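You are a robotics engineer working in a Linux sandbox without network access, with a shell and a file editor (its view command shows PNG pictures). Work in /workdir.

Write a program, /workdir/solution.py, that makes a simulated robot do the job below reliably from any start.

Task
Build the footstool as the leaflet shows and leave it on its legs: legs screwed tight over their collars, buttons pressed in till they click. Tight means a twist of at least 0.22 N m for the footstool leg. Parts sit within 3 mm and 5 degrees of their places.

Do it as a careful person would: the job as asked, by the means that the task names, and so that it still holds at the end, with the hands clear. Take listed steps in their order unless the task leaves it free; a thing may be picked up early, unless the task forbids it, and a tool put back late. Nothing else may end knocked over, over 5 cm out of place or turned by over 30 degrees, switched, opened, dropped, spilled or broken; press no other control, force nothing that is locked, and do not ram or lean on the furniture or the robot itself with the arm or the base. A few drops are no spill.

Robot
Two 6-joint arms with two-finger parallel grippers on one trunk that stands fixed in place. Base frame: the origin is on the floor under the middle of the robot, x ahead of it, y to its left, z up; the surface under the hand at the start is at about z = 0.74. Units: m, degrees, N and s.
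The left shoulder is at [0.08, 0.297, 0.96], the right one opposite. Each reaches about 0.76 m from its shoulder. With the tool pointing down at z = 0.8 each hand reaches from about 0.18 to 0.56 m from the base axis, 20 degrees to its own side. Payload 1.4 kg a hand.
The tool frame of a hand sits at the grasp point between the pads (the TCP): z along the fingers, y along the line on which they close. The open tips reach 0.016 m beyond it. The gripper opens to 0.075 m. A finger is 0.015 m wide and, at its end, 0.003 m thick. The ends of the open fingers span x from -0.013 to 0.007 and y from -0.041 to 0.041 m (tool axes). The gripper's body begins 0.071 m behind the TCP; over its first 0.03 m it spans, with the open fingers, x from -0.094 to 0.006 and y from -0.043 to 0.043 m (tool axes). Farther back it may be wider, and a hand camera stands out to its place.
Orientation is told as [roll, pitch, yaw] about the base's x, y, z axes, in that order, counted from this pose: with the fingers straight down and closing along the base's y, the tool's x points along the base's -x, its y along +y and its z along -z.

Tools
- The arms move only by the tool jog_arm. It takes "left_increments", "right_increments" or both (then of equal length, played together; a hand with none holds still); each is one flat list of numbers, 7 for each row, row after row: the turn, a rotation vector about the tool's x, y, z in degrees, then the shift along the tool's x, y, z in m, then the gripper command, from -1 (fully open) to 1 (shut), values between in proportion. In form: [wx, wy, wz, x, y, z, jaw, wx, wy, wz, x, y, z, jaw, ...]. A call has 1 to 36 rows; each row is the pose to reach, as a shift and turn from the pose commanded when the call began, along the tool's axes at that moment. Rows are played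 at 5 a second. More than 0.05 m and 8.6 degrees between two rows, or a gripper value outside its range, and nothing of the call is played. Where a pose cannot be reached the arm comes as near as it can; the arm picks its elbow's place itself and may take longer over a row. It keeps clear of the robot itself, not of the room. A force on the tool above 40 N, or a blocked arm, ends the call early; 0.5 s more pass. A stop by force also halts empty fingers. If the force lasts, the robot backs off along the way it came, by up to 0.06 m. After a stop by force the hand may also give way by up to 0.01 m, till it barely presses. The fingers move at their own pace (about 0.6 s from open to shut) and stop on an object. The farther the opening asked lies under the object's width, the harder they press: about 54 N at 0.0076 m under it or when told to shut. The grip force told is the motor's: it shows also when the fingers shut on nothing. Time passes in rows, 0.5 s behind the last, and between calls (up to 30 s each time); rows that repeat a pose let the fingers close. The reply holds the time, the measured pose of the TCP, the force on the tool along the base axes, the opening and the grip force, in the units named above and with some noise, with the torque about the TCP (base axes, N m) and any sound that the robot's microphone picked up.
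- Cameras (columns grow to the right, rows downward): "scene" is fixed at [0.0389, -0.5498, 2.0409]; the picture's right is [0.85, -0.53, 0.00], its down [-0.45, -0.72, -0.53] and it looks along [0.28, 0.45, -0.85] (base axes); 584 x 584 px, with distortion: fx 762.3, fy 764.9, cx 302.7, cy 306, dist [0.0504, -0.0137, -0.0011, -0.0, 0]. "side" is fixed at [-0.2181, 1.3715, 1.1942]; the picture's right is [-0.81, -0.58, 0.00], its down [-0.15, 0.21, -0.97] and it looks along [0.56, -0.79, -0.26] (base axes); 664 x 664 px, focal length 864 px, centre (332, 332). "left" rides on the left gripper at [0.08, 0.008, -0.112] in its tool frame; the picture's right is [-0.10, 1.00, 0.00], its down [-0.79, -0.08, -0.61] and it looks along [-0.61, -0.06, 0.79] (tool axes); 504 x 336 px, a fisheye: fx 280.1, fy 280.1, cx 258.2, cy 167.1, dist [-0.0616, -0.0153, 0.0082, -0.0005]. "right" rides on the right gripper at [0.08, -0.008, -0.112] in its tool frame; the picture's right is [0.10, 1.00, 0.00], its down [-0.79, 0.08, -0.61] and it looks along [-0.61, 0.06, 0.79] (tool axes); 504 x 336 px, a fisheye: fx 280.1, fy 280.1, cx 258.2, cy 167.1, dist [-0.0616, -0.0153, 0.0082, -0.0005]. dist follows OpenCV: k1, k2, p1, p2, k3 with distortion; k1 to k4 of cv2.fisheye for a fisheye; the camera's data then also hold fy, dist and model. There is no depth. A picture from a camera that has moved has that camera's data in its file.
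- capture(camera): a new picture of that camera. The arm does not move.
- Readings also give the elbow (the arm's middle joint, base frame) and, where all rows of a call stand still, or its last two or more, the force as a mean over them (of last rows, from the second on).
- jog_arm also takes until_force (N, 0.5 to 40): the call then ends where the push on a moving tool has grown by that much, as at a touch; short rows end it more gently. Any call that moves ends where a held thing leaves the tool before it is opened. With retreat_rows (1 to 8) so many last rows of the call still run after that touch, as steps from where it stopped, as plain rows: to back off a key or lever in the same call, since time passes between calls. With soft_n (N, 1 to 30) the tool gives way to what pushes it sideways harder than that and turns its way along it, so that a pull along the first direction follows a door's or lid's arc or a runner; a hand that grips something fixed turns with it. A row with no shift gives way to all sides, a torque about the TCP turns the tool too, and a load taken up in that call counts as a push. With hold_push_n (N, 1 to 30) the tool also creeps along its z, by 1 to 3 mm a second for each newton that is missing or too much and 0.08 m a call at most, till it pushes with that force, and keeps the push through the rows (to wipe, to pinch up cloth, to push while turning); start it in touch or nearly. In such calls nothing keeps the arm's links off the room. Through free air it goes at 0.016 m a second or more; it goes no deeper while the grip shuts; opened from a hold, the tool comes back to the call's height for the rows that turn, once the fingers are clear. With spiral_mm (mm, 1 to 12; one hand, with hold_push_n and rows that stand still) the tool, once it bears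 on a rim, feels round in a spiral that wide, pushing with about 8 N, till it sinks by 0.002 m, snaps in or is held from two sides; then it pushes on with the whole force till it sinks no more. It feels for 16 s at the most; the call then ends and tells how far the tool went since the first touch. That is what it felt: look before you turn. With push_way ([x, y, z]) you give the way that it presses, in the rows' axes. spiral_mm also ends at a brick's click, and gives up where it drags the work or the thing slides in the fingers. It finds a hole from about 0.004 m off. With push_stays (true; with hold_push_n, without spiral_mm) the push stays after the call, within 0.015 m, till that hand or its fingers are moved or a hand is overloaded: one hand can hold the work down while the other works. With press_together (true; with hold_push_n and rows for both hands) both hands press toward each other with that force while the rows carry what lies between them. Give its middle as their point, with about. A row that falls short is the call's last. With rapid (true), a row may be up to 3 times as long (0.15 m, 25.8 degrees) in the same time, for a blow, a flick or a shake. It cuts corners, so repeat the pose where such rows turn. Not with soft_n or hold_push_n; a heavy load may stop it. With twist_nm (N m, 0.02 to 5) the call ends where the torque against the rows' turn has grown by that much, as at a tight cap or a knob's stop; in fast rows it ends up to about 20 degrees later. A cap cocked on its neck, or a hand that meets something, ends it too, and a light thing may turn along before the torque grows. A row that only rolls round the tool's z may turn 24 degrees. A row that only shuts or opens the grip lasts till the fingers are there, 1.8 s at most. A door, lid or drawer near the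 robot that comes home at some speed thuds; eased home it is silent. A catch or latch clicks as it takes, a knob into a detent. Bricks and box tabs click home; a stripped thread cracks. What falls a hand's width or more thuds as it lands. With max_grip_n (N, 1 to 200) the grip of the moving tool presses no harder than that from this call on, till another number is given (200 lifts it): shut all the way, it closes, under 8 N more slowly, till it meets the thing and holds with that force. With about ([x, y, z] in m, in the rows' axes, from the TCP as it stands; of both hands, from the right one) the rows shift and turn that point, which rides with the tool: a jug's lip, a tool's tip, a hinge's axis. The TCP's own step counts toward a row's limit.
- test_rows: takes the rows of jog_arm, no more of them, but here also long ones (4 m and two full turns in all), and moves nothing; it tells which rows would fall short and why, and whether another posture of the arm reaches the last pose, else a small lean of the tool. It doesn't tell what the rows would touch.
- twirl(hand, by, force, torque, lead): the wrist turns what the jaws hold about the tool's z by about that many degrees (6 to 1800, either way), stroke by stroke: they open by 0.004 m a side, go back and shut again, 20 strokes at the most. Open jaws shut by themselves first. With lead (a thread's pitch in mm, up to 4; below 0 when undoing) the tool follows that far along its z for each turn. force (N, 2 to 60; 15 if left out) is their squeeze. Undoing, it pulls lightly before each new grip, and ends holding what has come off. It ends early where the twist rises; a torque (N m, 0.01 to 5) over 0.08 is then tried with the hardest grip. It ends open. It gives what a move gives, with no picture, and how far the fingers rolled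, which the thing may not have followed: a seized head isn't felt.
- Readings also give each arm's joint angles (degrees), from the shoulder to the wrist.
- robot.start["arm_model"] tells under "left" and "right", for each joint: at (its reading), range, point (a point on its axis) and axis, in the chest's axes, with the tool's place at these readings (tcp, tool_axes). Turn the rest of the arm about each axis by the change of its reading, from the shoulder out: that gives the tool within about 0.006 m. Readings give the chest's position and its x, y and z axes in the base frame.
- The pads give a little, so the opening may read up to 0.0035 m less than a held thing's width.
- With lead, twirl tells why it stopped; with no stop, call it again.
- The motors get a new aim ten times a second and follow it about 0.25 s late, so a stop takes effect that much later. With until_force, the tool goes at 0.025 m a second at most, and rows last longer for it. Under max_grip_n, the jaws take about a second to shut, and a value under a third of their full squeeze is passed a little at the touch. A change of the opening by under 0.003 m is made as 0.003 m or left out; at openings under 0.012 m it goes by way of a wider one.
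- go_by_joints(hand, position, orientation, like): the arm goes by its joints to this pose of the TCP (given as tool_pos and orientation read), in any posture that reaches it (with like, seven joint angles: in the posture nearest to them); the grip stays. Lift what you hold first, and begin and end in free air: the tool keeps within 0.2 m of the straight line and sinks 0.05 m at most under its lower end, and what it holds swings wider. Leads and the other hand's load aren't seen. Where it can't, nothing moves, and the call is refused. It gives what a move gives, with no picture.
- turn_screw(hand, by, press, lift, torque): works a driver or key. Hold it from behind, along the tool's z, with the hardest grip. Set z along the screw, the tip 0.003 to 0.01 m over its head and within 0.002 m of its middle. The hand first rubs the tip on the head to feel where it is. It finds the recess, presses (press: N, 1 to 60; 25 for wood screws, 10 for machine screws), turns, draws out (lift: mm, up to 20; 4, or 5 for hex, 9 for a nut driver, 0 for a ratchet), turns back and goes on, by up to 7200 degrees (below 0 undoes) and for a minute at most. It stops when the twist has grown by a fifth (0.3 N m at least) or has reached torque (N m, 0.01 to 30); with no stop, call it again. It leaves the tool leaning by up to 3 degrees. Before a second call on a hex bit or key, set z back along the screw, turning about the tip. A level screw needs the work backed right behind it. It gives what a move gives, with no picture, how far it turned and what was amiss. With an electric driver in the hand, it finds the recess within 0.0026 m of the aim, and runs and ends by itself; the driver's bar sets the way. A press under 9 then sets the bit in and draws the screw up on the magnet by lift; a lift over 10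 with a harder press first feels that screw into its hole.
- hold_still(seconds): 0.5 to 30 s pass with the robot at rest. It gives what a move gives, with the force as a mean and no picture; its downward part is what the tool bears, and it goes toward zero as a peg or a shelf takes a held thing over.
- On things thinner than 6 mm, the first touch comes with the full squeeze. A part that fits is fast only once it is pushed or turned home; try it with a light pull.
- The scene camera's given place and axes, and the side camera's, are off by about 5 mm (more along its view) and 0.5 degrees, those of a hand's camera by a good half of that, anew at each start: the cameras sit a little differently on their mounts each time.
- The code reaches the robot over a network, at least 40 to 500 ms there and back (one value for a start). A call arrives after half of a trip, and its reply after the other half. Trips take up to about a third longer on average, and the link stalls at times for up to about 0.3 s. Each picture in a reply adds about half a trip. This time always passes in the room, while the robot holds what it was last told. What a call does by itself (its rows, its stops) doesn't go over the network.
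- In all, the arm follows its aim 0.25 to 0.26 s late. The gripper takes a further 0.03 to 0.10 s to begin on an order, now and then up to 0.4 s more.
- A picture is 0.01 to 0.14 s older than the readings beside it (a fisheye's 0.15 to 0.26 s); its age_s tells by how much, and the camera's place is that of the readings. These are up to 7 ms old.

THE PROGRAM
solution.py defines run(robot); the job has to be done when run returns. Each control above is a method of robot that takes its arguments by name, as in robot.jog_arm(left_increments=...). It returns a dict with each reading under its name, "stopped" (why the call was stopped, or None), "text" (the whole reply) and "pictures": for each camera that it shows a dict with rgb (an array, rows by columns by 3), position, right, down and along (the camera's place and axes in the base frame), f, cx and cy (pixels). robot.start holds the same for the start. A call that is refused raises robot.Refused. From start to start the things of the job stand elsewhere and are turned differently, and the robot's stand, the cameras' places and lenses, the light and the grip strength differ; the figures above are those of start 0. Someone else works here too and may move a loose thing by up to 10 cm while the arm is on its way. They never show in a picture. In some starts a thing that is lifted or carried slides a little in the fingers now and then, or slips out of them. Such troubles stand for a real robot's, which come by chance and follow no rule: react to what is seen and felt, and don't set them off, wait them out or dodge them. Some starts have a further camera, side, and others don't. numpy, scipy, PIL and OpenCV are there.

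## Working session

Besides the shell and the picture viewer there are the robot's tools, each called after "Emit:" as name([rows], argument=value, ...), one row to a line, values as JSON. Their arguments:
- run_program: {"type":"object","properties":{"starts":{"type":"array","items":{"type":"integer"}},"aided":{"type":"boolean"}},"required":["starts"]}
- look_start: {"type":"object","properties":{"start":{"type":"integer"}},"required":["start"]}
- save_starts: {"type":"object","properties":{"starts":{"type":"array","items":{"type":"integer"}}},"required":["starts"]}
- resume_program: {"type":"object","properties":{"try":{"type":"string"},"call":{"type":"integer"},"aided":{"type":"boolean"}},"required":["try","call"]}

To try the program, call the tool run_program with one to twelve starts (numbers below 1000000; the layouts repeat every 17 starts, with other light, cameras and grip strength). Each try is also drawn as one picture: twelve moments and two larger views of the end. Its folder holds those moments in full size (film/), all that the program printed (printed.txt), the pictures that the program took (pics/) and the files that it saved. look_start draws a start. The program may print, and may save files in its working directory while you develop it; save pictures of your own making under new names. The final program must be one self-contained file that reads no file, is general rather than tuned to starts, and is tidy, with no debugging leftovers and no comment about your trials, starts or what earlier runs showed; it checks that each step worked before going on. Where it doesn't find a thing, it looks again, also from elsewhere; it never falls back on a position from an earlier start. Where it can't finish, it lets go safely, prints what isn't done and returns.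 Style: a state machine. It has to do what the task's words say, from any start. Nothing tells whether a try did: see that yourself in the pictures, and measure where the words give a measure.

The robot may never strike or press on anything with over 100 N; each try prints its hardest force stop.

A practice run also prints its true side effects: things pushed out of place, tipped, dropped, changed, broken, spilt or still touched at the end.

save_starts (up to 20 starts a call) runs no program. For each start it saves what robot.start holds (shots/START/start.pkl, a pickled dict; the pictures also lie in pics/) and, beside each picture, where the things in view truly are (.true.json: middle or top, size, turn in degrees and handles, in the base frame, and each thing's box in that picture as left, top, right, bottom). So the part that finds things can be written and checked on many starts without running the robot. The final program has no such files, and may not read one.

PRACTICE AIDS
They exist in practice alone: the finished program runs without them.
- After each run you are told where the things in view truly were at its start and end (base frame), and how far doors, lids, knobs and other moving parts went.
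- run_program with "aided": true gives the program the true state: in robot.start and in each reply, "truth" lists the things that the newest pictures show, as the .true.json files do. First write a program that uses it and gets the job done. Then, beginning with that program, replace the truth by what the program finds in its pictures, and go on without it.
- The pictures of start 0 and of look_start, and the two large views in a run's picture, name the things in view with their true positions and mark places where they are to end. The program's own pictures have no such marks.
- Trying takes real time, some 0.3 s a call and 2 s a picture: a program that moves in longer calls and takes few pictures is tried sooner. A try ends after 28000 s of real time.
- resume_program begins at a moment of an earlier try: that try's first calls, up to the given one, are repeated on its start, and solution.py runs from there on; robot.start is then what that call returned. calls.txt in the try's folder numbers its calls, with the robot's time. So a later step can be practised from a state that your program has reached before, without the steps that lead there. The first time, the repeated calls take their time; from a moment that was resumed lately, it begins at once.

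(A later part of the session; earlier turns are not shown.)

```bash
cd /workdir/dev; cat src/60_handle.py
```

```text
# ---------------------------------------------------------------- taking hold and letting go

class Grasp(NamedTuple):
    """Poses of a hand in a part's frame: before it shuts, once it is shut, and where it comes from and goes back to.
    Where the part reaches up to the wrist, the last joint has to stay turned to one side (+1 or -1)."""
    open: np.ndarray
    shut: np.ndarray
    entry: np.ndarray
    side: int = 0

    def at(self, T):
        return Grasp(T @ self.open, T @ self.shut, T @ self.entry, self.side + 0 * (T @ self.open)[..., 0, 0])

    def pick(self, index):
        return Grasp(*(hands[index] for hands in self))

    @property
    def back(self):
        return unit((self.entry - self.open)[..., :3, 3])


class Grasps:
    """The ways to hold a kind of part: a row for each way, a column for each like turn of the part."""

    def __init__(self, shape, turns, opening, squeeze, mass, lift, centre=np.zeros(3)):
        self.shape, self.turns, self.opening, self.squeeze = shape, pose(R=turns), opening, squeeze
        self.weight, self.lift, self.centre = -9.81 * mass * Z, lift, centre
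        self.all = Grasp(*np.zeros((3, 0, len(turns), 4, 4)), np.zeros((0, len(turns))))
        self.widths = self.costs = self.fitting_costs = np.zeros(0)
        self.bulky = shape in (STOOL, PAD)

    def add(self, grasp, width, cost, fitting_cost=0.0):
        self.all = Grasp(*(np.vstack([old, [new]]) for old, new in zip(self.all, grasp.at(self.turns))))
        self.widths, self.costs = np.r_[self.widths, width], np.r_[self.costs, cost]
        self.fitting_costs = np.r_[self.fitting_costs, fitting_cost]

    def nip(self, width, level, pitches, by_tips=True, at=np.eye(4), skew=0, roll=0, cost=0, fitting_cost=0, side=0):
        """Nip at a level, or with the fingers' lowest corner on it, tilted about the closing line."""
        for pitch in np.array(pitches) * DEG:
            rise, R = by_tips * 0.007 * (np.cos(pitch) + abs(np.sin(pitch))), ry(pitch) @ rz(roll)
            T = pose((level + rise) * Z - R @ NIP, R)
            entry = at @ shifted(T, self.lift * Z)
            self.add(Grasp(at @ pose(R=rz(skew)) @ T, at @ T, entry, side), width, cost + pitch ** 2 + max(pitch, 0),
                     fitting_cost + 4 * ramp(abs(pitch), 28 * DEG, 55 * DEG))
        return self

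    def placed(self, grasp, T):
        """A grasp's poses with the part at this pose. Small parts, however they lie, are taken from above."""
        hands = grasp.at(T)
        if self.shape is STOOL:
            steeper = tipping(STOOL, T, hands.back) @ hands.entry
            return hands._replace(entry=pose(hands.entry[..., :3, 3], steeper[..., :3, :3]))
        return hands if self.bulky else hands._replace(entry=shifted(hands.open, self.lift * Z))

    def stages(self, grasp, T, aim):
        """The hand's poses, empty and laden, where the part is to be "taken" from a pose, or "put" or "fitted" there."""
        hands = self.placed(grasp, T)
        empty = hands.open if aim == "taken" or aim == "put" and self.shape is PAD else hands.shut
        laden, entries = hands.shut, [hands.entry]
        if self.bulky and aim != "fitted":
            laden = tipping(self.shape, T, hands.back) @ laden
            if self.shape is PAD:
                entries = [shifted(hands.entry, up * Z) for up in (4 * MM, 0.04, 0.08)]
            elif aim == "put":
                empty = tipping(self.shape, T, hands.back, TIP / 2) @ empty
        return [shifted(empty, 4 * MM * Z), *entries], [shifted(laden, up * Z) for up in (4 * MM, 0.035)]

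    def strain(self, arm, grasp, aim, empty, laden):
        """A cost for stages near the joints' limits; infinite out of reach."""
        centres = (inv(grasp.shut) @ np.r_[self.centre, 1])[..., :3]
        others = [stiff(arm, T) for T in empty[1:]] + [stiff(arm, T, self.weight, centres) for T in laden[1 - self.bulky:]]
        wrist = np.any(grasp.side) and grasp.side * (grasp.side * 52 * DEG - arm.reach(laden[0])[..., 5]) > 0
        costs = stiff(arm, empty[0]) + np.max(others, 0) + np.where(wrist, np.inf, 0)
        if self.shape is PAD and aim == "fitted":  # It may sag in the fingers, which the wrist has to make up for.
            some = np.isfinite(costs)
            sagged = [laden[0][some] @ pose(R=turn(axis, angle)) for axis in range(3) for angle in both(4.5 * DEG)]
            centres = np.broadcast_to(centres, (*costs.shape, 3))[some]
            costs[some] += np.minimum(stiff(arm, np.array(sagged), self.weight, centres).max(0), 9)
        return costs

    def cramped(self, space, grasp, T, aim):
        """A cost for grasps that come near the joints' limits or other things; infinite if they are barred."""
        empty, laden = self.stages(grasp, T, aim)
        costs = self.strain(space.arm, grasp, aim, empty, laden) + 20 * empty[0][..., 2, 1] ** 2 * (not self.bulky)
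        if aim == "taken" and self.shape.radius < 0.1:
            eyes = (empty[1] @ space.arm.errors.drawn_mount)[..., :3, 3]
            costs += 5 * hidden(T[:3, 3], eyes.reshape(-1, 3), space.bodies, 0.0).reshape(costs.shape)
        for stage in empty + laden * self.bulky:
            some = np.isfinite(costs)
            room = space.room(space.arm.reach(stage[some]), self.opening, load=False)
            costs[some] += np.where(room > 1.5 * MM, 4 * ramp(room, 5 * MM, 0), np.inf)
        some = np.isfinite(costs)
        for stage in empty[:2] * bool(some.any()):
            costs[some] += huddled(space.arm, stage[some], self.opening)
        return costs


def rail_grasps(shape):
    """The frame is held across a long rail, from below. Between its legs the hand has little play;
    then the rail may also be held from its outer edge or its top."""
    grasps = Grasps(shape, END_FOR_END, 0.06, 200, *((0.68, 0.04) if shape is FRAME else (1.1, 0.05, -0.022 * Z)))
    for R in END_FOR_END:
        below = pose(0.08 * Y, rx(np.pi) @ R)
        if shape is FRAME:
            grasps.nip(0.04, -0.0105, PITCHES[:-3], at=below)
        else:
            for side in (1, -1):
                for pitch, aside in ((10, -0.018), (15, -0.03)):
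                    grasps.nip(0.04, -0.0105, [pitch], at=below @ pose(aside * X), cost=-40 * aside, side=side)
            grasps.nip(0.025, -0.034, PITCHES[:-2], at=pose(0.1 * Y, rx(-np.pi / 2) @ R))
            grasps.nip(0.04, -0.016, PITCHES[:-2], at=pose(0.08 * Y, R))
    return grasps


def slat_grasps():
    """A slat is held across its width. Fingers that come askew turn it straight as they shut."""
    grasps = Grasps(SLAT, END_FOR_END, 0.07, 200, 0.04, 0.04)
    for along, skew, _ in grid([-0.06, -0.03, 0, 0.03, 0.06], [-32, 0, 32], [0]):
        grasps.nip(0.04, -0.004, PITCHES, at=pose(along * (0.8 if skew else 1) * Y, rz(np.pi / 2)), skew=skew * DEG,
                   cost=(along / 0.04) ** 2 + (skew / 20) ** 2)
    return grasps


def edge_grasps(depth):
    """The pad is held by an edge, with one finger slid this deep into the gap that its dowels leave."""
    def hand(pitch, slant, roll, aside, opening, level):
        R = ry(pitch * DEG) @ rx(slant * DEG) @ rz(roll * DEG)
        tips = grid(both(0.007), [(opening / 2 + 0.003) * np.sign(roll)], [-0.016]) @ R.T
        return pose([depth, aside, level] - np.r_[tips[:, :2].mean(0), tips[:, 2].min()], R)

    grasps, hull = Grasps(PAD, END_FOR_END, OPEN, 200, 0.5, depth + 0.028), PAD.hull()
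    for side, asides, cost in ((pose(-0.1495 * X), [-0.06, 0, 0.06], 1.0),
                               (pose(-0.11 * Y, rz(np.pi / 2)), [-0.1, -0.06, 0, 0.06, 0.1], 0.0)):
        for slant, roll, aside in grid(np.arange(-50, 51, 10), both(90), asides):
            for pitch, steep in ((-71, 0), (-65, 3)):
                T = hand(pitch, slant, roll, aside, OPEN, -0.0315)
                grasp = Grasp(T, hand(-90, slant, roll, aside, 0.045, -0.0255), shifted(T, -grasps.lift * X))
                room = np.min(hull.distance(carry(side @ T, HAND_BALLS[:, :3])) - HAND_BALLS[:, 3])
                awkward = steep + (slant / 40) ** 2 + (aside / 0.065) ** 2 + 6 * ramp(room, 0.015, 0)
                if room > 2 * MM:
                    grasps.add(grasp.at(side), 0.0455, cost + awkward)
    return grasps


PITCHES = (40, 30, 20, 10, 0, -10, -20, -28, -35, -40, -44, -48, -52)
GRASPS = {grasps.shape: grasps for grasps in (
    Grasps(COLLAR, ALL_ROUND, 0.056, 30, 0.05, 0.035).nip(0.042, -0.0027, PITCHES),
    Grasps(BUTTON, ALL_ROUND, 0.046, 25, 0.005, 0.035).nip(0.026, -0.005, PITCHES[:-2])
    .nip(0.026, -0.005, [-48], fitting_cost=3).nip(0.026, -0.005, (-52, -56), fitting_cost=6)
    .nip(0.0265, 0.003, (-58, -59.5), False, pose(-0.002 * X), roll=31 * DEG, fitting_cost=np.inf)
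    .nip(0.026, 0, (-110, -90, -70, 70, 90, 110), False, fitting_cost=np.inf)
    .nip(0.026, -0.0027, (40, 20, 0, -20, -40, -48), at=pose(R=rx(np.pi)), cost=1, fitting_cost=np.inf),
    Grasps(LEG, ALL_ROUND, 0.047, 30, 0.07, 0.05).nip(0.032, 0.003, PITCHES, False)
    .nip(0.0275, 0.045, (0, -20, -40, -52, -60, -68, -75, -82), False, cost=0.3, fitting_cost=np.inf)
    .nip(0.032, 0.003, (-125, -105, -87, -68, 55, 70, 87, 105, 125), False, cost=0.3, fitting_cost=np.inf),
    slat_grasps(), rail_grasps(FRAME), rail_grasps(STOOL), edge_grasps(0.021))}
IN_HAND = np.r_[1.5 * MM, 0.7 * MM, 1.5 * MM, 1.2 * DEG, 3 * DEG, 1.2 * DEG]
RELAY_COST = 1.5


class Move(NamedTuple):
    """A part is taken by a hand with a grasp; if it has to be passed on, it is put down at a stop."""
    cost: float
    part: Part = None
    arm: Arm = None
    grasp: Grasp = None
    width: float = None
    stop: np.ndarray = None


def least(costs):
    return min(grasps.min() for grasps in costs.values())


def cheapest(moves):
    return min(moves, key=lambda move: move.cost, default=Move(np.inf))


class Handler(Scout):
    """Picks parts up, passes them from hand to hand by way of the table, and puts them in place."""

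    def holds(self, part, T, aim="taken", among=None, but=()):
        """For each arm, the cost of each grasp of the part, were it at this pose; infinite where among is."""
        grasps, costs = GRASPS[part.shape], {}
        for arm in self.arms:
            space = Space(self.world, arm, [part, *but] + self.world.of(SLAT) * (part.shape is PAD), alone=True)
            own = grasps.costs / 2 + (grasps.fitting_costs if aim == "fitted" else 0)
            rows = np.isfinite(own if among is None else own + among[arm].min(1))
            costs[arm] = np.full(grasps.all.open.shape[:2], np.inf)
            if rows.any():
                costs[arm][rows] = own[rows, None] + grasps.cramped(space, grasps.all.pick(rows), T, aim)
        return costs

    def fits(self, part, T):
        return self.holds(part, shifted(T, 0.024 * Z * (part.shape is PAD)), "fitted")

    def link(self, part, start, end):
        """The best move between two poses, given the costs of the grasps at each."""
        moves, grasps = [], GRASPS[part.shape]
        for arm in self.arms:
            costs = start[arm] + end[arm].min(1)[:, None]
            costs = costs + max(part.mishaps, self.setbacks) * self.dice.uniform(0.5, 1.5, costs.shape)
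            best = np.unravel_index(costs.argmin(), costs.shape)
            moves.append(Move(costs[best], part, arm, grasps.all.pick(best), grasps.widths[best[0]]))
        return cheapest(moves)

    def free_spots(self, part, arms, shunned=(), size=None):
        """Poses in which the part could stand on the table, the roomiest and handiest for these arms first."""
        world = self.world
        spots = CHART[::5, ::5].reshape(-1, 3) + 0.008 * Z
        spots = spots[world.table.distance(spots) < -0.035]
        size = size or norm(part.shape.corners[:, :2]).max()
        costs = 0.5 * norm(spots - part.place) + ramp(world.table.distance(spots), -0.09, -0.035)
        for shape, T in [*world.bodies(part), *world.fixtures, *shunned]:
            height = carry(T, shape.corners)[:, 2].max() - TABLE
            room = prism(carry(T, shape.corners), 0, 2).distance(spots) - size
            costs += np.where(room > 0.016, 1.5 * ramp(room, 0.045 + 0.4 * min(height, 0.15), 0.01), np.inf)
        for arm in arms:
            out = norm((spots - ROOT[arm.side])[:, :2])
            costs += np.where(out < 0.67, 3 * ramp(out, 0.42, 0.67) ** 2 + 2 * ramp(out, 0.28, 0.18), np.inf)
        for _ in range(30):
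            if not np.isfinite(costs.min()):
                return
            spot = spots[costs.argmin()]
            costs[norm(spots - spot) < 0.04] = np.inf
            yield pose([*spot[:2], TABLE - part.shape.corners[:, 2].min()], rz(heading(part.pose)))

    def relays(self, part, start, spots, end):
        """Moves that leave a part at one of these spots, fit to be taken on. A button would topple, so it is laid down."""
        for spot in spots if np.isfinite(least(start) + least(end)) else ():
            moves = []
            for stop in shifted(TOPPLED.poses, [*spot[:2, 3], TABLE]) if part.shape is BUTTON else [spot]:
                move = self.link(part, start, self.holds(part, stop, "put", start))
                if np.isfinite(move.cost):
                    onward = self.link(part, self.holds(part, stop, among=end), end)
                    moves.append(move._replace(cost=move.cost + RELAY_COST + onward.cost, stop=stop))
            move = cheapest(moves)
            if np.isfinite(move.cost):
                rolled = [moved(move.stop, np.eye(6)[5] * by) for by in both(50 * DEG) if part.shape is BUTTON]
                yield move._replace(cost=move.cost + sum(1.5 * ramp(least(self.holds(part, T)), 3, 9) for T in rolled))

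    def plan(self, part, goal):
        """The next move that takes the part toward a pose, directly if that can be done."""
        start, end = self.holds(part, part.pose), self.fits(part, goal)
        moves = [self.link(part, start, end)]
        if part.shape is PAD:
            return moves[0]
        giver, taker = (min(self.arms, key=lambda arm: costs[arm].min()) for costs in (start, end))
        if moves[0].cost > start[giver].min() + end[taker].min() + RELAY_COST + 1 + part.mishaps:
            moves += islice(self.relays(part, start, self.free_spots(part, {giver, taker}), end), 3)
        if cheapest(moves).cost > 18 and lean(part.pose) > 20 * DEG and np.isfinite(start[giver].min()):
            moves.append(self.tumble(part, giver, start))
        if cheapest(moves).cost == np.inf > least(end):
            moves += islice(self.relays(part, start, self.free_spots(part, [giver]), start), 1)
        return cheapest(moves)

    def tumble(self, part, arm, start):
        """A move that stands a fallen part up, or lays it so that it can be stood up, or at least more nearly."""
        moves, grasps = [], GRASPS[part.shape]
        for spot in islice(self.free_spots(part, [arm], size=part.shape.radius), 0, 12, 3):
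            standing = self.holds(part, spot, "put")
            moves.append(self.link(part, start, standing)._replace(stop=spot))
< truncated lines 265-360 >
...(0, max_grip_n=squeeze)
            print("grip", arm.opening, arm.reply[arm.side + "_grip_force"])  # DEV
            if abs(arm.opening + 1.5 * MM - move.width) > 4.5 * MM:
                world.put(part, None, before, RESTING)
                if part.shape is BUTTON and lean(before) > 20 * DEG:  # It may lie another way up.
                    self.lose(part)
                    arm.grip(grasps.opening)
                    self.rise(arm, 0.05)
                raise Trouble(f"the fingers missed the {part}")
        if np.allclose(move.grasp.open, move.grasp.shut):
            T = shifted(part.pose, -(inv(arm.pose) @ part.pose @ move.grasp.shut)[1, 3] * arm.pose[:3, 1])
        else:
            T = arm.pose @ inv(move.grasp.shut)
        world.put(part, arm, T, IN_HAND * (2.5 if part.shape is PAD else 1))
        arm.held, arm.burden_at = part, carry(part.local, grasps.centre)
        arm.gripped = arm.opening
        self.bear(arm, 0.8 * grasps.weight)
        arm.glide(shifted(arm.pose, 0.035 * Z), 0.012 * arm.pace(), burden=grasps.weight, partly=True)
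        print("lifted", gap(before, part.pose) / U6, arm.force, arm.gripped, arm.opening)  # DEV
        self.see_hold(arm)
        print("seen", gap(before, part.pose) / U6)  # DEV
        part.mishaps -= 1

    def bear(self, arm, burden):
        """Take up a weight or give it up, little by little, without moving."""
        rows = int(norm(burden - arm.burden) / 1.5)
        if rows:
            arm.follow([arm.posture] * rows, burden=burden, free=False, rest=0)

    def scoop(self, move, back):
        """With one finger under the pad's edge, tip the pad until it lies flat on that finger."""
        move.arm.burden_at = NIP
        move.part.local = tipping(PAD, move.part.pose, back) @ move.part.pose
        T = shifted(move.part.pose @ move.grasp.shut, -0.014 * Z - 0.008 * back)
        move.arm.glide(T, 0.006, burden=0.45 * GRASPS[PAD].weight, free=False, partly=True)

    def close_in(self, arm, T, off, bearing):
        """Take the open fingers to a grasp, taking aim once more this far short of it. They may bear on the table."""
        arm.glide(shifted(T, off))
        if unit(off)[2] > 0.7:
            arm.nudge(NIP, carry(T, NIP), 1.5 * MM)
        else:
            arm.settle(shifted(T, off), 1.5 * MM)
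        if bearing:
            self.lower(arm, bearing)
        arm.glide(shifted(arm.pose, arm.miss(T) @ unit(off) * unit(off) - bearing * Z), 0.008, free=False)
        arm.home_in(T, -bearing * Z)
        print("grasp miss", arm.miss(T) / MM)  # DEV

    def take_fine_aim(self, move):
        """Look once more with the fingers round a small part, and centre them on it."""
        arm, part = move.arm, move.part
        if self.look(arm, part):
            T = part.pose @ move.grasp.open
            arm.home_in(T)
            arm.nudge(NIP, carry(T, NIP), MM * (1 + ramp(lean(T), 35 * DEG, 60 * DEG)))
            if arm.miss(T)[2] < -2 * MM:
                self.lower(arm, -arm.miss(T)[2])
            print("fine miss", arm.miss(T) / MM)  # DEV
        elif part.misses:
            self.make_sure(arm, part)

    def see_hold(self, arm, *others):
        """See how the part sits in the fingers, where it may have slid. Tells whether that could be seen."""
        part, world, down = arm.held, self.world, -Z
        if part.shape.taper:  # The fingers close in as it slides along its axis.
            low, high, wide, narrow = part.shape.taper
            slid = (arm.gripped - arm.opening) / 2 * (high - low) / (wide - narrow)
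            down = down + part.pose[:3, 2] * part.pose[2, 2]
            if slid > 4 * MM:
                part.local, arm.gripped = part.local @ pose(-slid * Z), arm.opening
                world.doubt(part, 4 * SLID)
        self.look(arm, part, *others)
        match = self.view.seen.get(part, 0.6 if part in self.view.missed else 1)
        if match < 0.8:
            swung = arm.pose @ pose(NIP, ry(np.array([0, -14, 14, -30, 30]) * DEG)) @ shifted(part.local, -NIP)
            sunk = np.arange(0, min(0.045, part.shape.radius) * norm(down) + MM, 0.008)
            guesses = np.vstack([shifted(swung, by * unit(down)) for by in sunk])
            world.find_again(self.view, part, guesses, 3 * SLID, match + 0.1)
            print("slid", match, self.view.seen.get(part), gap(inv(arm.move.grasp.shut), part.local) / U6, arm.opening)  # DEV
        return part not in self.view.missed

    def check_hold(self, arm, *bearer):
        """Make sure that the part is still held well, and that its bearer-to-be is there."""
        part = arm.held
        for _ in range(2):
            if self.see_hold(arm, *bearer) and all(self.view.seen.keys() & {one, *self.world.family(one)} for one in bearer):
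                if bearer and norm(carry(inv(part.local), NIP) - carry(arm.move.grasp.shut, NIP)) > 0.022:
                    raise Trouble(f"the {part} has slid far in the fingers")
                return
        for one in self.view.missed.intersection(bearer):
            one.misses += 1
        raise Trouble(f"the {part} or its place is not seen as expected")

    def present_grasp(self, arm):
        return arm.move.grasp.at(inv(arm.move.grasp.shut @ arm.held.local))

    def best_turn(self, arm, T, aim="fitted"):
        """Of the poses in which the held part looks as at this one, the one that the hand reaches best.
        A button that has turned a little in the fingers may be left to lean."""
        part, grasps, options = arm.held, GRASPS[arm.held.shape], []
        present, planned = self.present_grasp(arm), arm.move.grasp
        slant = pose(part.shape.foot, (planned.shut @ part.local)[:3, :3]) @ pose(-part.shape.foot)
        ways = [(present, 0, np.eye(4)), (planned, 2, slant) if part.shape is BUTTON else (planned, 100, np.eye(4))]
        for grasp, cost, slant in ways[:1 + (norm(gap(present.shut, planned.shut)[3:]) < (13 if part.shape is PAD else 9) * DEG)]:
            turned = grasp.at(grasps.turns)
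            costs = cost + grasps.cramped(Space(self.world, arm, alone=True), turned, T, aim)
            costs += 0.1 * np.nan_to_num(np.abs(arm.reach(T @ turned.shut) - arm.posture)[:, 5])
            options.append((costs.min(), T @ grasps.turns[costs.argmin()] @ slant))
        cost, best = min(options, key=lambda option: option[0])
        if cost == np.inf:
            raise Trouble(f"as it sits in the hand, the {part} cannot be brought to {np.round(T[:3, 3], 3)}")
        return best

    def put_down(self, arm, T):
        """Stand the held part on the table. A hand that holds it from one side lets the far side touch first."""
        part, T = arm.held, self.best_turn(arm, T, "put")
        back = GRASPS[part.shape].placed(self.present_grasp(arm), T).back
        landing = tipping(part.shape, T, back) @ T
        self.travel(arm, shifted(landing, 0.03 * Z) @ inv(part.local))
        seen = self.see_hold(arm)
        if seen:
            above = shifted(landing, (0.008 + 0.04 * part.shape.radius) * Z)
            arm.glide(above @ inv(part.local), 0.012 * arm.pace(), partly=True)
        for near, stride in ((1.5 * MM, 0.012), (8 * MM, 0.02)):
            height = np.inf
            while near < part.place[2] - landing[2, 3] < height - 2.5 * MM:
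                height = part.place[2] - landing[2, 3]
                self.lower(arm, min(height + near / 1.5, stride))
        print("put down", gap(landing, part.pose) / U6, arm.force)  # DEV
        if seen and part.place[2] - landing[2, 3] > 0.011 + 0.01 * part.mishaps:
            self.last_known.append(T[:3, 3] * [1, 1, 0] + TABLE * Z)
            raise Trouble(f"something lies in the way of the {part}")
        T = moved(T, gap(landing, part.pose) * [1, 1, 0, 0, 0, 1])
        if GRASPS[part.shape].bulky:
            self.let_down(arm, T, back)
        else:
            self.release(arm, None, T, TOPPLED.spread if lean(T) > 20 * DEG else RESTING)

    def let_down(self, arm, T, back):
        """Tip a bulky part into its resting pose as far as the hand can go along, and let it sink the rest."""
        part, grasps = arm.held, GRASPS[arm.held.shape]
        hands = grasps.placed(self.present_grasp(arm), T)
        self.bear(arm, 0.3 * grasps.weight)
        arc = arm.reach(np.array([tipping(part.shape, T, back, angle) for angle in np.linspace(TIP, 0, 14)]) @ hands.shut)
        count = int(np.cumprod(Space(self.world, arm).room(arc, grasps.opening, load=False) > 0).sum())
        arm.follow([arm.posture, *arc[1:count]], burden=np.zeros(3), free=False)
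        print("let down", count, gap(T, part.pose) / U6, arm.force)  # DEV
        arm.held = None
        self.world.put(part, None, T, RESTING * [2, 2, 2, 1, 1, 1])
        for opening in np.linspace(arm.opening, grasps.opening, 4)[1:]:
            arm.grip(opening)
        arm.glide(shifted(arm.pose, arm.miss(hands.open)), 0.005, free=False, partly=True)
        arm.glide(shifted(arm.pose, 0.025 * back), 0.008, free=False, partly=True)
        arm.glide(hands.entry, 0.008, free=False, partly=True)
        self.make_sure(arm, part)
        print("released", gap(T, part.pose) / U6, true_button(arm))  # DEV

    def hover(self, arm, bearer, seat, off):
        """Bring the held part's lowest point exactly this far off its seat, going by what the camera shows."""
        part = arm.held
        T = shifted(bearer.pose @ seat, off) @ inv(part.local)
        arm.glide(T, 0.006)
        arm.settle(T, point=carry(part.local, part.shape.foot))
        self.check_hold(arm, bearer)
        print("in hand", part.local[:3, 3] / MM, "lean %.1f" % (lean(part.pose) / DEG), gap(bearer.pose @ seat, part.pose)[:3] / MM, true_button(arm))  # DEV
        arm.nudge(carry(part.local, part.shape.foot), carry(bearer.pose @ seat, part.shape.foot) + off)

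    def lower(self, arm, by):
        arm.glide(shifted(arm.pose, -by * Z), 0.003, free=False, partly=True)

    def feel_in(self, arm, T, rim):
        """Bear lightly on the rim and rub across the hole till the part sinks. Tells whether it has."""
        part = arm.held
        goal = carry(T, part.shape.foot) + (rim - 6 * MM) * Z
        self.lower(arm, carry(part.pose, part.shape.foot)[2] - goal[2])
        beyond, last = 0.0, np.zeros(3)
        for strokes_left in range(7)[::-1]:
            way = goal - carry(part.pose, part.shape.foot)
            print("  feel", -way / MM, arm.force, true_button(arm))  # DEV
            beyond = min(beyond + 2.5 * MM, 0.011) if norm(way - last) < 1.5 * MM else 5 * MM
            if way[2] > -2.5 * MM or norm(way[:2]) > 0.012 or not strokes_left:
                return way[2] > -2.5 * MM and norm(way[:2]) < 5 * MM
            ahead, last = unit((way + self.dice.normal(0, 0.4 * MM, 3)) * [1, 1, 0]), way
            stroke = np.arange(0, norm(way[:2]) + beyond, 1.5 * MM)[:, None] * ahead + way * Z
            arm.follow(arm.reach(shifted(arm.pose, stroke)), free=False)

    def rub(self, arm, start, along, width, has_sunk):
        """Zigzag the hand about a pose, quickly along one way and slowly across it, till the held part has sunk."""
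        phases = np.linspace(0, 2 * np.pi, 71)[1:, None]
        path = 0.7 * width * np.sin(10 * phases) * along + width * np.sin(phases) * cross(Z, unit(along))
        for piece in np.split(path, 5):
            if not has_sunk():
                arm.follow(arm.reach(shifted(start, piece)), free=False)

    def press(self, arm, point, forces):
        """Bear down at a point of the hand, harder and harder till there is a click. Gives its height under that load."""
        T, arm.burden_at = arm.pose, point
        for force in forces:
            if not arm.clicked():
                with suppress(Trouble):  # A hand that bears hard on something may count as blocked.
                    arm.follow([arm.reach(T)] * 2, burden=force * Z, free=False)
                print("  press", force, arm.miss(T) / MM, arm.force, true_button(arm))  # DEV
        height = carry(arm.pose, point)[2]
        arm.follow([arm.posture] * 2, burden=np.zeros(3), free=False, rest=0)
        return height

    def sink(self, arm, T, rim, rest):
        """Lower a part that has passed its rim; a button is pushed on. Tells whether it went well down."""
        part = arm.held
        self.lower(arm, part.place[2] - T[2, 3] - rest)
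        print("lowered", gap(T, part.pose) / U6, arm.force, true_button(arm))  # DEV
        if part.shape is BUTTON:
            return self.press(arm, carry(part.local, -0.008 * Z), [10]) + 0.008 < T[2, 3] + 4.5 * MM or arm.clicked()
        return part.place[2] < T[2, 3] + rim - 4.5 * MM

    def insert(self, arm, bearer, seat, rim, rest=0.0):
        """Lower the held part past a rim this high over its seat, down to where it comes to rest, and let go."""
        part, world, hole = arm.held, self.world, tuple(seat[:2, 3])
        seat = inv(bearer.pose) @ self.best_turn(arm, bearer.pose @ seat)
        outward = unit(((bearer.pose @ seat)[:3, 3] - ROOT[arm.side]) * [1, 1, 0])
        self.travel(arm, shifted(bearer.pose @ seat, (rim + 0.02) * Z) @ inv(part.local))
        world.doubt(bearer, SETTLED * (bearer.shape is FOOTSTOOL))
        self.check_hold(arm, bearer)
        world.tried_holes.add(hole)
        for nearer, width in np.array([[0, 0], [1.2, 0], [0, 4], [1.2, 5], [-1, 6]]) * MM:
            self.hover(arm, bearer, seat, (rim + 3.5 * MM) * Z - nearer * outward)
            T = bearer.pose @ seat
            sunk = self.feel_in(arm, T, rim)
            if width and not sunk:
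                level = part.place[2] - 3 * MM
                start = pose([*T[:2, 3], level], T[:3, :3]) @ inv(part.local)
                self.rub(arm, start, 2 * outward, width, lambda: part.place[2] < level)
                print("rubbed")  # DEV
                sunk = self.feel_in(arm, T, rim)
            world.doubt(bearer, SETTLED if bearer.shape is FOOTSTOOL else 0.5 * NUDGED)
            if (sunk or part.shape is BUTTON and arm.clicked()) and self.sink(arm, T, rim, rest):
                return self.release(arm, bearer, shifted(T, rest * Z), SEATED)
            world.doubt(part, SLID)
            arm.glide(shifted(arm.pose, 0.01 * Z), partly=True)
        raise Trouble(f"the {part} does not go in")

    def release(self, arm, bearer, T, spread):
        """Open the fingers and draw them off; the part stays at this pose, give or take."""
        self.bear(arm, np.zeros(3))
        arm.follow([arm.posture], burden=np.zeros(3), free=False, rest=0)
        part, arm.held = arm.held, None
        self.world.put(part, bearer, T, spread)
        seat = part.local
        arm.grip(arm.opening + 0.014)
        self.rise(arm, GRASPS[part.shape].lift)
        if not self.is_there(arm, part) or bearer and norm((part.local - seat)[:2, 3]) > 3 * MM:
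            self.lose(part)
            raise Trouble(f"the {part} did not stay where it was put")
        print("released", gap(T, part.pose) / U6, true_button(arm))  # DEV
```

```bash
cd /workdir/dev; cat src/40_arm.py src/72_shove.py
```

```text
# ---------------------------------------------------------------- moving an arm

STIFFNESS = np.array([80.0, 80.0, 80.0, 10.0, 10.0, 10.0])
FRICTION = np.array([0.25, 1.1, 1.0, 0.62, 0.58, 0.64]) * DEG
SAG = np.array([0, 0, -0.2, 0.05, 0, 0.1]) * DEG
NIP = np.array([0, 0, -0.009])


class Arm:
    """One arm. Postures are true joint angles; the aims sent allow for errors, friction and load."""

    ROWS = 30

    def __init__(self, robot, side):
        self.robot, self.side = robot, side
        self.heard = []
        self.read(robot.start)
        self.aim, self.jaw = self.q.copy(), OPEN
        self.in_step = False
        self.slack, self.way = np.zeros(6), np.zeros(6)
        self.sag, self.friction = SAG.copy(), FRICTION.copy()
        self.burden, self.burden_at = np.zeros(3), NIP
        self.held = self.move = self.gripped = None
        self.greys, self.stops = [], []
        picture = robot.start["pictures"].get(side) or robot.capture(camera=side)["pictures"][side]
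        u, _, vt = np.linalg.svd(np.array([picture["right"], picture["down"], picture["along"]]).T)
        self.errors = Errors(side, inv(forward(side, self.q)) @ pose(picture["position"], u @ vt))

    def read(self, reply):
        side, sign = self.side, SIDE[self.side]
        j = reply[side + "_joint angles"]
        q = np.array([-sign * j[0], j[1], j[3] - 90, j[4] - 90, sign * (j[5] - 90), sign * j[6]]) * DEG
        told = pose(reply[side + "_tool_pos"],
                    Rotation.from_euler("xyz", reply[side + "_orientation"], degrees=True).as_matrix())
        weights = np.repeat([5.0, 0.75], 3)
        A = jacobian(side, q) * weights[:, None]
        self.q = q + np.linalg.solve(A.T @ A + np.eye(6), A.T @ (gap(forward(side, q), told) * weights))
        self.opening = reply[side + "_grip_width"]
        self.force = np.array(reply[side + "_contact_force"])
        self.torque = np.array(reply[side + "_ft_torque"])
        self.reply = reply
        if reply.get("heard"):
            self.heard.append(str(reply["heard"]))
            print("HEARD", reply["heard"])  # DEV

    def load_torques(self, q=None):
        """What the outer force that the hand is meant to bear puts on the joints."""
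        q = self.q if q is None else q
        if not self.burden.any():
            return np.zeros(6)
        q = q + self.errors.values[Errors.ZERO]
        return self.burden @ jacobian(self.side, q, carry(forward(self.side, q), self.burden_at))[:3]

    @property
    def posture(self):
        return self.errors.joints(self.q, self.slack, self.load_torques())

    @property
    def pose(self):
        return self.hand_at(self.posture)

    def hand_at(self, posture):
        return self.errors.stand() @ forward(self.side, posture)

    def reach(self, T):
        return inverse(self.side, inv(self.errors.stand()) @ T)

    def room(self, posture, weight=np.zeros(3), at=NIP):
        """How far from the joints' limits a posture is, and the aim that would bear a weight in it."""
        q = posture - self.errors.values[Errors.ZERO]
        if norm(weight) < 2:
            return joint_room(q)
        T, places, axes, _ = chain(self.side, posture)
        point = T[..., :3, 3] + (T[..., :3, :3] @ at[..., None])[..., 0]
        give = np.sum(axes * cross(point[..., None, :] - places, weight), -1) / STIFFNESS
        sinking = np.nan_to_num(give ** 2 @ STIFFNESS / norm(weight) - 5 * MM * norm(weight))
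        off = np.nan_to_num(norm(np.sum(give[..., None] * cross(axes, T[..., None, :3, 3] - places), -2)))
        return np.min([joint_room(q), joint_room(q - give) + 2 * DEG, np.interp(sinking, [0.02, 0.045, 0.06], [90, 10, 1.55]) * DEG,
                       np.interp(off, [0.045, 0.068, 0.082, 0.11], [90, 6, 2.5, 1.55]) * DEG], 0)

    def within_limits(self, posture):
        """The posture within the joints' limits that brings the hand nearest to where this one would."""
        zero = self.errors.values[Errors.ZERO]
        give = self.load_torques(posture - zero) / STIFFNESS
        low, high = zero + [JOINT_LOW + DEG + np.maximum(give, 0), JOINT_HIGH - DEG + np.minimum(give, 0)]
        T, q, weights = forward(self.side, posture), np.clip(posture, low, high), np.repeat([1, 0.1], 3)
        for _ in range(4 * (q != posture).any()):
            J = jacobian(self.side, q) * weights[:, None] * ((q > low) & (q < high))
            step = np.linalg.solve(J.T @ J + 1e-3 * np.eye(6), J.T @ (weights * gap(forward(self.side, q), T)))
            q = np.clip(q + step, low, high)
        return q

    def clicked(self):
        """Whether something has been heard to snap in, and not to pop out again."""
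        sounds = " ".join(self.heard)
        return max(sounds.rfind("snap"), sounds.rfind("click")) > sounds.rfind("pop")

    def pace(self):
        """A heavy load is moved slowly."""
        return 1 - 0.6 * ramp(norm(self.burden), 1, 6)

    def look(self):
        """Pictures come late, so the arm first has to stand still for a moment."""
        self.read(self.robot.hold_still(seconds=0.5))
        return View(self.robot.capture(camera=self.side)["pictures"][self.side], self)

    def rows_to(self, aim, back, length):
        """The rows that take the aim on to this one, as counted in a call, none of them too long."""
        step = gap(forward(self.side, self.aim), forward(self.side, aim))
        count = int(max(norm(step[:3]) / 0.047, norm(step[3:]) / (8 * DEG)) / length) + 1
        steps, self.aim = back @ forward(self.side, np.linspace(self.aim, aim, count + 1)[1:]), aim
        return np.c_[rotvec(steps[:, :3, :3]) * TOOL_AXES / DEG, steps[:, :3, 3] * TOOL_AXES,
                     np.full(count, np.clip(1 - 2 * self.jaw / OPEN, -1, 1))].tolist()

    def eased(self, q, neutral):
        """A call counts as blocked if it ends farther off its aim than the force told accounts for. Gives a safe aim
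        if one is needed: first the joints' friction is taken up the other way, then the hand is left to give."""
        J = jacobian(self.side, q)
        off = J[:3] @ (self.aim - q)
        excess = unit(off) @ (J[:3] - 5 * MM * STIFFNESS * inv(J).T[:3])
        best = neutral - 0.7 * self.friction * np.sign(excess)
        now, lowest = excess @ (self.aim - q), excess @ (best - q)
        if norm(off) < 0.046 or now < 0.036:
            return None
        print("  eased", np.array([norm(off), now, lowest]) / MM)  # DEV
        aim = self.aim + (best - self.aim) * ramp(0.035, now, min(lowest, now - MM))
        return q + (aim - q) * 0.045 / max(lowest, 0.045)

    def pause(self, steps):
        """After how many steps to end a call: late, but where a load does not draw the hand far off its aim."""
        if len(steps) <= self.ROWS:
            return len(steps)
        read, aimed = (forward(self.side, np.array([step[i] for step in steps[2:self.ROWS]]))[:, :3, 3] for i in (1, 2))
        return self.ROWS - np.maximum(norm(aimed - read), 0.062)[::-1].argmin()

    def send(self, steps, **options):
        """Play steps: the joints' aim, the readings that it should lead to, the aim without friction, the opening."""
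        self.regain_step()
        while steps:
            back, rows, later = inv(forward(self.side, self.aim)), [], len(steps) - self.pause(steps)
            while len(steps) > later and len(rows) < self.ROWS:
                aim, q, neutral, self.jaw = steps.pop(0)
                rows += self.rows_to(np.clip(aim, JOINT_LOW, JOINT_HIGH), back, 3 if options.get("rapid") else 1)
            aim = self.eased(q, neutral)
            if aim is not None:
                rows += self.rows_to(np.clip(aim, JOINT_LOW, JOINT_HIGH), back, 1)
                rows += rows[-1:] * 2
            self.read(self.robot.jog_arm(**{self.side + "_increments": sum(rows, [])}, **options))
            if self.reply["stopped"] or "out of reach" in self.reply["text"]:
                print("STOP", [l for l in self.reply["text"].split("\n") if not l.startswith(("left_", "right_", "chest"))], self.q / DEG, self.aim / DEG, self.force)  # DEV
                self.lose_step()
                if "torque grew" in str(self.reply["stopped"]):
                    return
                self.stops += [self.q] * ("left the tool" not in str(self.reply["stopped"]))
                raise Trouble(f"the {self.side} arm was stopped: {self.reply['stopped'] or 'out of reach'}")

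    def holding_aim(self):
        """The aim that keeps the hand where it is, with any weight that it bears."""
        aim = self.q + self.sag - self.load_torques() / STIFFNESS * bool(self.held and self.burden[2] < 0)
        return np.clip(aim, JOINT_LOW + DEG, JOINT_HIGH - DEG)

    def lose_step(self):
        self.aim, self.in_step = self.holding_aim(), False

    def regain_step(self):
        """After a call that ended at an aim of the robot's own choosing, set a known one."""
        if not self.in_step:
            aim = self.holding_aim()
            T = forward(self.side, aim)
            with suppress(self.robot.Refused):
                self.read(self.robot.go_by_joints(
                    hand=self.side, position=T[:3, 3].tolist(), like=self.reply[self.side + "_joint angles"],
                    orientation=Rotation.from_matrix(T[:3, :3]).as_euler("xyz", degrees=True).tolist()))
                self.aim, self.in_step = (self.q.copy(), False) if self.reply["stopped"] else (aim, True)

    def follow(self, postures, rest=2, jaw=None, burden=None, free=True, **options):
        """Go through postures, a row each. In free air, learn how far each joint trails its aim."""
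        if not np.isfinite(postures).all():
            raise Trouble(f"the {self.side} arm cannot reach that far")
        jaws = np.broadcast_to(self.jaw if jaw is None else jaw, len(postures))
        burdens = np.linspace(self.burden, self.burden if burden is None else burden, len(postures) + 1)
        start = last = self.q
        steps, way = [], np.zeros(6)
        idle = self.aim + self.load_torques() / STIFFNESS - self.q - self.sag
        idle = np.clip(idle, -0.8 * self.friction, 0.8 * self.friction)
        for posture, self.burden, jaw in zip(postures, burdens[1:], jaws):
            load = self.load_torques(posture - self.errors.values[Errors.ZERO])
            q = self.errors.readings(posture, self.slack, load)
            moving = np.abs(q - last) > 0.03 * DEG
            way, last = np.where(moving, np.sign(q - last), way), np.where(moving, q, last)
            neutral = q + self.sag - load / STIFFNESS
            steps.append((neutral + np.where(way, way * self.friction, idle), q, neutral, jaw))
        self.send(steps + steps[-1:] * rest, **options)
        went = self.q - start
        far = np.abs(last - start) > 0.5 * DEG
        self.slack = np.where(far, way, np.clip(self.slack + went / (0.1 * DEG), -1, 1))
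        if free and rest:
            short = np.clip(last - self.q, -DEG, DEG) * np.abs(way)
            turned = (way * self.way < 0) & ~far
            share = np.where(turned, 0.4, 0.1)
            self.friction = np.clip(self.friction + share * short * way, 0.4 * FRICTION, 1.6 * FRICTION)
            self.sag = np.clip(self.sag + (0.95 - share) * short, -3 * DEG, 3 * DEG)
        self.way = np.where(way != 0, way, self.way)

    def glide(self, T, step=0.012, partly=False, **options):
        """Go straight to a pose; if it need be reached only partly, as near as the joints allow."""
        start, way = self.pose, gap(self.pose, T)
        count = int(max(norm(way[:3]), 0.2 * norm(way[3:])) / step) + 1
        postures = self.reach(np.array([moved(start, way * (i + 1) / count) for i in range(count)]))
        postures = [self.within_limits(posture) for posture in postures if np.isfinite(posture).all()]
        short = gap(self.hand_at(postures[-1]), T) if postures else way
        if not postures or max(norm(short[:3]), 0.1 * norm(short[3:])) > (0.03 if partly else 0.004):
            raise Trouble(f"the {self.side} arm cannot reach {np.round(T[:3, 3], 3)}")
        self.follow(postures, **options)

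    def miss(self, T, point=NIP):
        return carry(T, point) - carry(self.pose, point)

    def settle(self, T, within=2.5 * MM, point=NIP, **options):
        for _ in range(3):
            if norm(self.miss(T, point)) > within:
                self.glide(T, **options)

    def home_in(self, T, push=np.zeros(3)):
        """Bring the open fingers to a grasp, aiming the farther beyond it the longer they fall short."""
        for _ in range(3):
            if norm(self.miss(T) @ T[:3, :3] * [1, 0.5, 1]) > 2 * MM:
                self.glide(shifted(T, push), free=False, partly=True)
                push = push + 0.6 * np.clip(self.miss(T), -5 * MM, 5 * MM)

    def wrist_turn(self, point, way):
        """The turn of the wrist's joints that shifts a point of the hand this way, seen from above."""
        posture = self.posture
        J = jacobian(self.side, posture, carry(forward(self.side, posture), point))[:2] * [0, 0, 0, 1, 1, 0]
        return way[..., :2] @ np.linalg.solve(J @ J.T + 0.03 ** 2 * np.eye(2), J)

    def nudge(self, point, goal, within=0.5 * MM):
        """Bring a point of the hand over a goal by the wrist alone, whose joints move most finely."""
        for _ in range(5):
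            way = goal - carry(self.pose, point)
            print("  nudge", way / MM)  # DEV
            if norm(way[:2]) < within:
                break
            self.follow([self.posture + self.wrist_turn(point, 0.85 * way)])

    def grip(self, opening, **options):
        """Move the fingers alone."""
        self.jaw = opening
        row = [0.0] * 6 + [float(np.clip(1 - 2 * opening / OPEN, -1, 1))]
        for _ in range(3):
            self.read(self.robot.jog_arm(**{self.side + "_increments": row}, **options))
            if self.reply["stopped"]:
                self.lose_step()
            if opening or self.reply[self.side + "_grip_force"] > 8:
                break

    def swing(self, *postures, pace=1.0, **options):
        """Go by the joints through these postures, starting and ending gently."""
        if np.abs(self.sag).max() > 1.3 * DEG and norm(self.burden) < 1:  # No joint trails a known aim that far.
            self.sag = SAG.copy()
            self.lose_step()
        corners = [self.posture, *postures]
        path = np.vstack([np.linspace(a, b, 12) for a, b in zip(corners, corners[1:])])
        T = forward(self.side, path)
        turns = norm(rotvec(T[1:, :3, :3] @ T[:-1, :3, :3].transpose(0, 2, 1)))
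        rows = np.max([norm(np.diff(T[:, :3, 3], axis=0)) / 0.04, turns / (6.8 * DEG),
                       np.abs(np.diff(path, axis=0)).max(1) / (12 * DEG)], 0)
        rows = np.r_[0, np.cumsum(rows / pace + 1e-9)]
        count = int(rows[-1]) + 2
        steps = np.minimum(1, np.minimum(np.arange(count) + 1.2, np.arange(count)[::-1] + 0.8) / 2)
        at = np.cumsum(steps) / steps.sum() * rows[-1]
        self.follow(np.array([np.interp(at, rows, joint) for joint in path.T]).T, **options)


# ---------------------------------------------------------------- shoving a part along the table

SHARES = np.linspace(0, 1, 7)


class Shove(NamedTuple):
    """The poses that a shoved part passes and the places that the fingertip passes; then, the hand's poses for them."""
    poses: np.ndarray
    tips: np.ndarray
    cost: float = np.inf
    arm: Arm = None
    hands: np.ndarray = None


def side_shoves(part, level, lead, gyration, slants, lengths):
    """Shoves against the sides of a flat part. One that is not aimed at its middle turns it as well."""
    for inward in (X, -X, Y, -Y):
        for aside, slant, length in grid([-0.85, -0.45, 0, 0.45, 0.85], slants, lengths):
            point = (aside * cross(Z, inward) - inward) * part.shape.corners.max(0) + level * Z
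            push = rz(slant * DEG) @ inward
            spin = cross(point, push)[2] / gyration ** 2
            arcs = SHARES * length / norm(push + spin * cross(Z, point))
            chords = (arcs * np.sinc(spin * arcs / 2 / np.pi))[:, None] * (rz(spin * arcs / 2) @ push)
            poses = part.pose @ pose(chords, rz(spin * arcs))
            points = point - np.where(SHARES, 4 * MM, lead)[:, None] * inward
            yield Shove(poses, np.array(list(map(carry, poses, points))))


def shoves(part):
    """The ways to shove a part that lies on the table. A leg is rolled under the fingertip."""
    if part.place[2] > TABLE + 0.04:
        return
    if part.shape is PAD:
        yield from side_shoves(part, -0.008, 0.02, 0.1, (-20, 0, 20), (0.04, 0.07, 0.1, 0.14, 0.18))
    elif part.shape is SLAT:
        yield from side_shoves(part, 2 * MM, 6 * MM, 0.07, [0], (0.03, 0.05, 0.08))
    elif part.shape is LEG:
        for length in (*both(0.016), *both(0.028)):
            ways = SHARES[:, None] * length * unit(cross(Z, part.pose[:3, 2]))
            yield Shove(shifted(part.pose, ways), part.place + 0.015 * Z + 2 * ways - 6 * MM * unit(ways[-1]))
    elif part.shape in (BUTTON, COLLAR):
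        for end in np.vstack([length * ring(12) for length in (0.02, 0.04, 0.07, 0.11)]):
            ways, behind = SHARES[:, None] * end, part.shape.corners[:, 0].max() + np.where(SHARES, 4 * MM, 0.013)
            yield Shove(shifted(part.pose, ways), part.place + ways - behind[:, None] * unit(end) + (TABLE - part.place[2]) / 3 * Z)


class Shoving(Siting):
    """Moves a part with the shut fingertips to where a hand can take it better."""

    def __init__(self, handler, part):
        super().__init__(handler, part)
        self.moving = [part] + self.world.of(SLAT) * (part.shape is PAD)
        feet = DOWELS * (part.shape is PAD)
        self.shoves = [shove for shove in shoves(part) if self.world.table.distance(carry(shove.poses[-1], feet)).max() < -0.04]
        self.ends = np.reshape([shove.poses[-1] for shove in self.shoves], (-1, 4, 4))
        self.later = {arm: np.max([self.grasp_costs(arm, self.ends @ pose(R=rz(by)), self.grasps, 0 * self.grasps.costs, "taken")
                                   for by in both(4 * DEG)], 0) for arm in handler.arms}

    def eventual_holds(self):
        """For each arm, what each way to hold the part costs, if need be after a shove."""
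        costs, rough = self.start, np.min(list(self.later.values()), (0, 1))
        for i in rough.argsort():
            if rough[i] < 5 and self.is_free(self.shoves[i]):
                after = self.handler.holds(self.part, self.ends[i], among={arm: self.later[arm][:, [i]] for arm in costs})
                costs = {arm: np.minimum(costs[arm], after[arm] + 3) for arm in costs}
                rough[alike(self.ends, self.ends[i])] = np.inf
        return costs

    def is_free(self, shove):
        poses = np.vstack([shifted(shove.poses[2:], 3 * MM * Z), shifted(shove.poses[-1:], 0.1 * Z)[:self.grasps.bulky]])
        room = room_around(np.array([carry(T, self.part.shape.skin) for T in poses]), np.zeros(1),
                           self.world.bodies(*self.moving) + self.world.fixtures)
        return room.min() > (0.02 if self.grasps.bulky else MM)

    def by_hand(self, shove, arm):
        """The shove with the hand turned as suits it best, and what that costs on top."""
        pitches = [0, 20, 40] if self.grasps.bulky else [0, 25, 40, 50, 60, 70]
        R = np.vstack([ALL_ROUND[::1 + self.grasps.bulky] @ ry(pitch) @ rz(roll)
                       for pitch, roll, _ in grid(pitches, [0, 90, 180, 270], [0])[3:] * DEG])
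        corners = grid(both(0.007), both(0.003), [-0.016]) @ R.transpose(0, 2, 1)
        lowest = corners[..., 2:] < corners[..., 2:].min(1, keepdims=True) + MM
        hands = pose(shove.tips[:, None] - np.sum(corners * lowest, 1) / lowest.sum(1), R)
        space, costs = Space(self.world, arm, self.moving, alone=True), stiff(arm, hands[::2]).max(0)
        stages = [(Space(self.world, arm, self.moving[self.grasps.bulky:], alone=True), shifted(hands[0], 4 * MM * Z))]
        for space, stage in stages + [(space, shifted(T, 4 * MM * Z)) for T in hands[2::2]]:
            some = np.isfinite(costs)
            costs[some] += np.where(space.room(arm.reach(stage[some]), 0.0) > 4 * MM, 0, np.inf)
        costs += lean(hands[0]) + huddled(arm, hands[0], 0.0) + huddled(arm, hands[-1], 0.0)
        return shove._replace(cost=shove.cost + costs.min(), arm=arm, hands=hands[:, costs.argmin()])

    def best(self, end, count):
        """Weigh so many free shoves, the likeliest first, given what each grasp costs where the part is to go."""
        rough = np.min([self.later[arm] + end[arm].min(1)[:, None] for arm in end], (0, 1))
        lengths = [12 * norm(shove.tips[-1] - shove.tips[0]) + self.handler.shoved[self.part.shape] * self.handler.dice.random()
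                   for shove in self.shoves]
        weighed, costs = [], rough + lengths
        while count and np.isfinite(costs).any():
            i = costs.argmin()
            shove, costs[i] = self.shoves[i], np.inf
            if self.is_free(shove):
                shove, count = shove._replace(cost=lengths[i] + self.handler.onward(self.part, self.ends[i], end)), count - 1
                if shove.cost < cheapest(weighed).cost:
                    weighed.append(cheapest(self.by_hand(shove, arm) for arm in self.handler.arms))
                costs += alike(self.ends, self.ends[i]) * min(shove.cost - lengths[i] - rough[i], 4) / 2
        return cheapest(weighed)

    def run(self, shove):
        handler, world, part, arm = self.handler, self.world, self.part, shove.arm
        print("shove", part, arm.side, "cost %.1f pitch %.0f" % (shove.cost, lean(shove.hands[0]) / DEG), gap(part.pose, shove.poses[-1]) / U6, shove.tips[0])  # DEV
        opening = OPEN / 2 * (part.shape.radius < 0.03)  # Shut fingers would hide a small part.
        handler.travel(arm, Space(world, arm).way_off(shifted(shove.hands[0], 0.01 * Z), 0.035, opening), opening)
        if not handler.look(arm, part) and part in handler.view.missed:
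            handler.make_sure(arm, part)
        poses, hands = (shifted(T, part.place - shove.poses[0, :3, 3]) for T in (shove.poses, shove.hands))
        arm.glide(shifted(hands[0], 8 * MM * Z), 0.006, jaw=0.0)
        arm.settle(shifted(hands[0], 8 * MM * Z), 1.5 * MM)
        arm.burden_at, bearing = NIP, 3 * Z * (not self.grasps.bulky)
        for T, way in zip(hands, unit(np.diff(shove.tips, axis=0, prepend=shove.tips[:1]))):
            arm.glide(T, 0.005, burden=bearing - 0.6 * norm(self.grasps.weight) * way, free=False, partly=True)
            print("  shoving", arm.miss(T) / MM, arm.force)  # DEV
        arm.glide(shifted(arm.pose, 0.015 * Z - 0.006 * way), 0.006, burden=np.zeros(3), partly=True)
        world.put(part, None, poses[-1], 3 * RESTING)
        handler.rise(arm, 0.035)
        arm, T = handler.vantage(part.place, 0.12)
        handler.travel(arm, T, OPEN)
        handler.look(arm)
        guesses = np.vstack([pose(T[:3, 3], rz(np.array([0, -12, 12]) * DEG)) @ shifted(guess, -T[:3, 3])
                             for guess, T in zip(poses, hands)])
        world.find_again(handler.view, part, guesses, 2 * RESTING, handler.view.seen.get(part, 0.65) + 0.05)
        handler.make_sure(arm, part)
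        print("shoved", gap(poses[-1], part.pose) / U6)  # DEV
```

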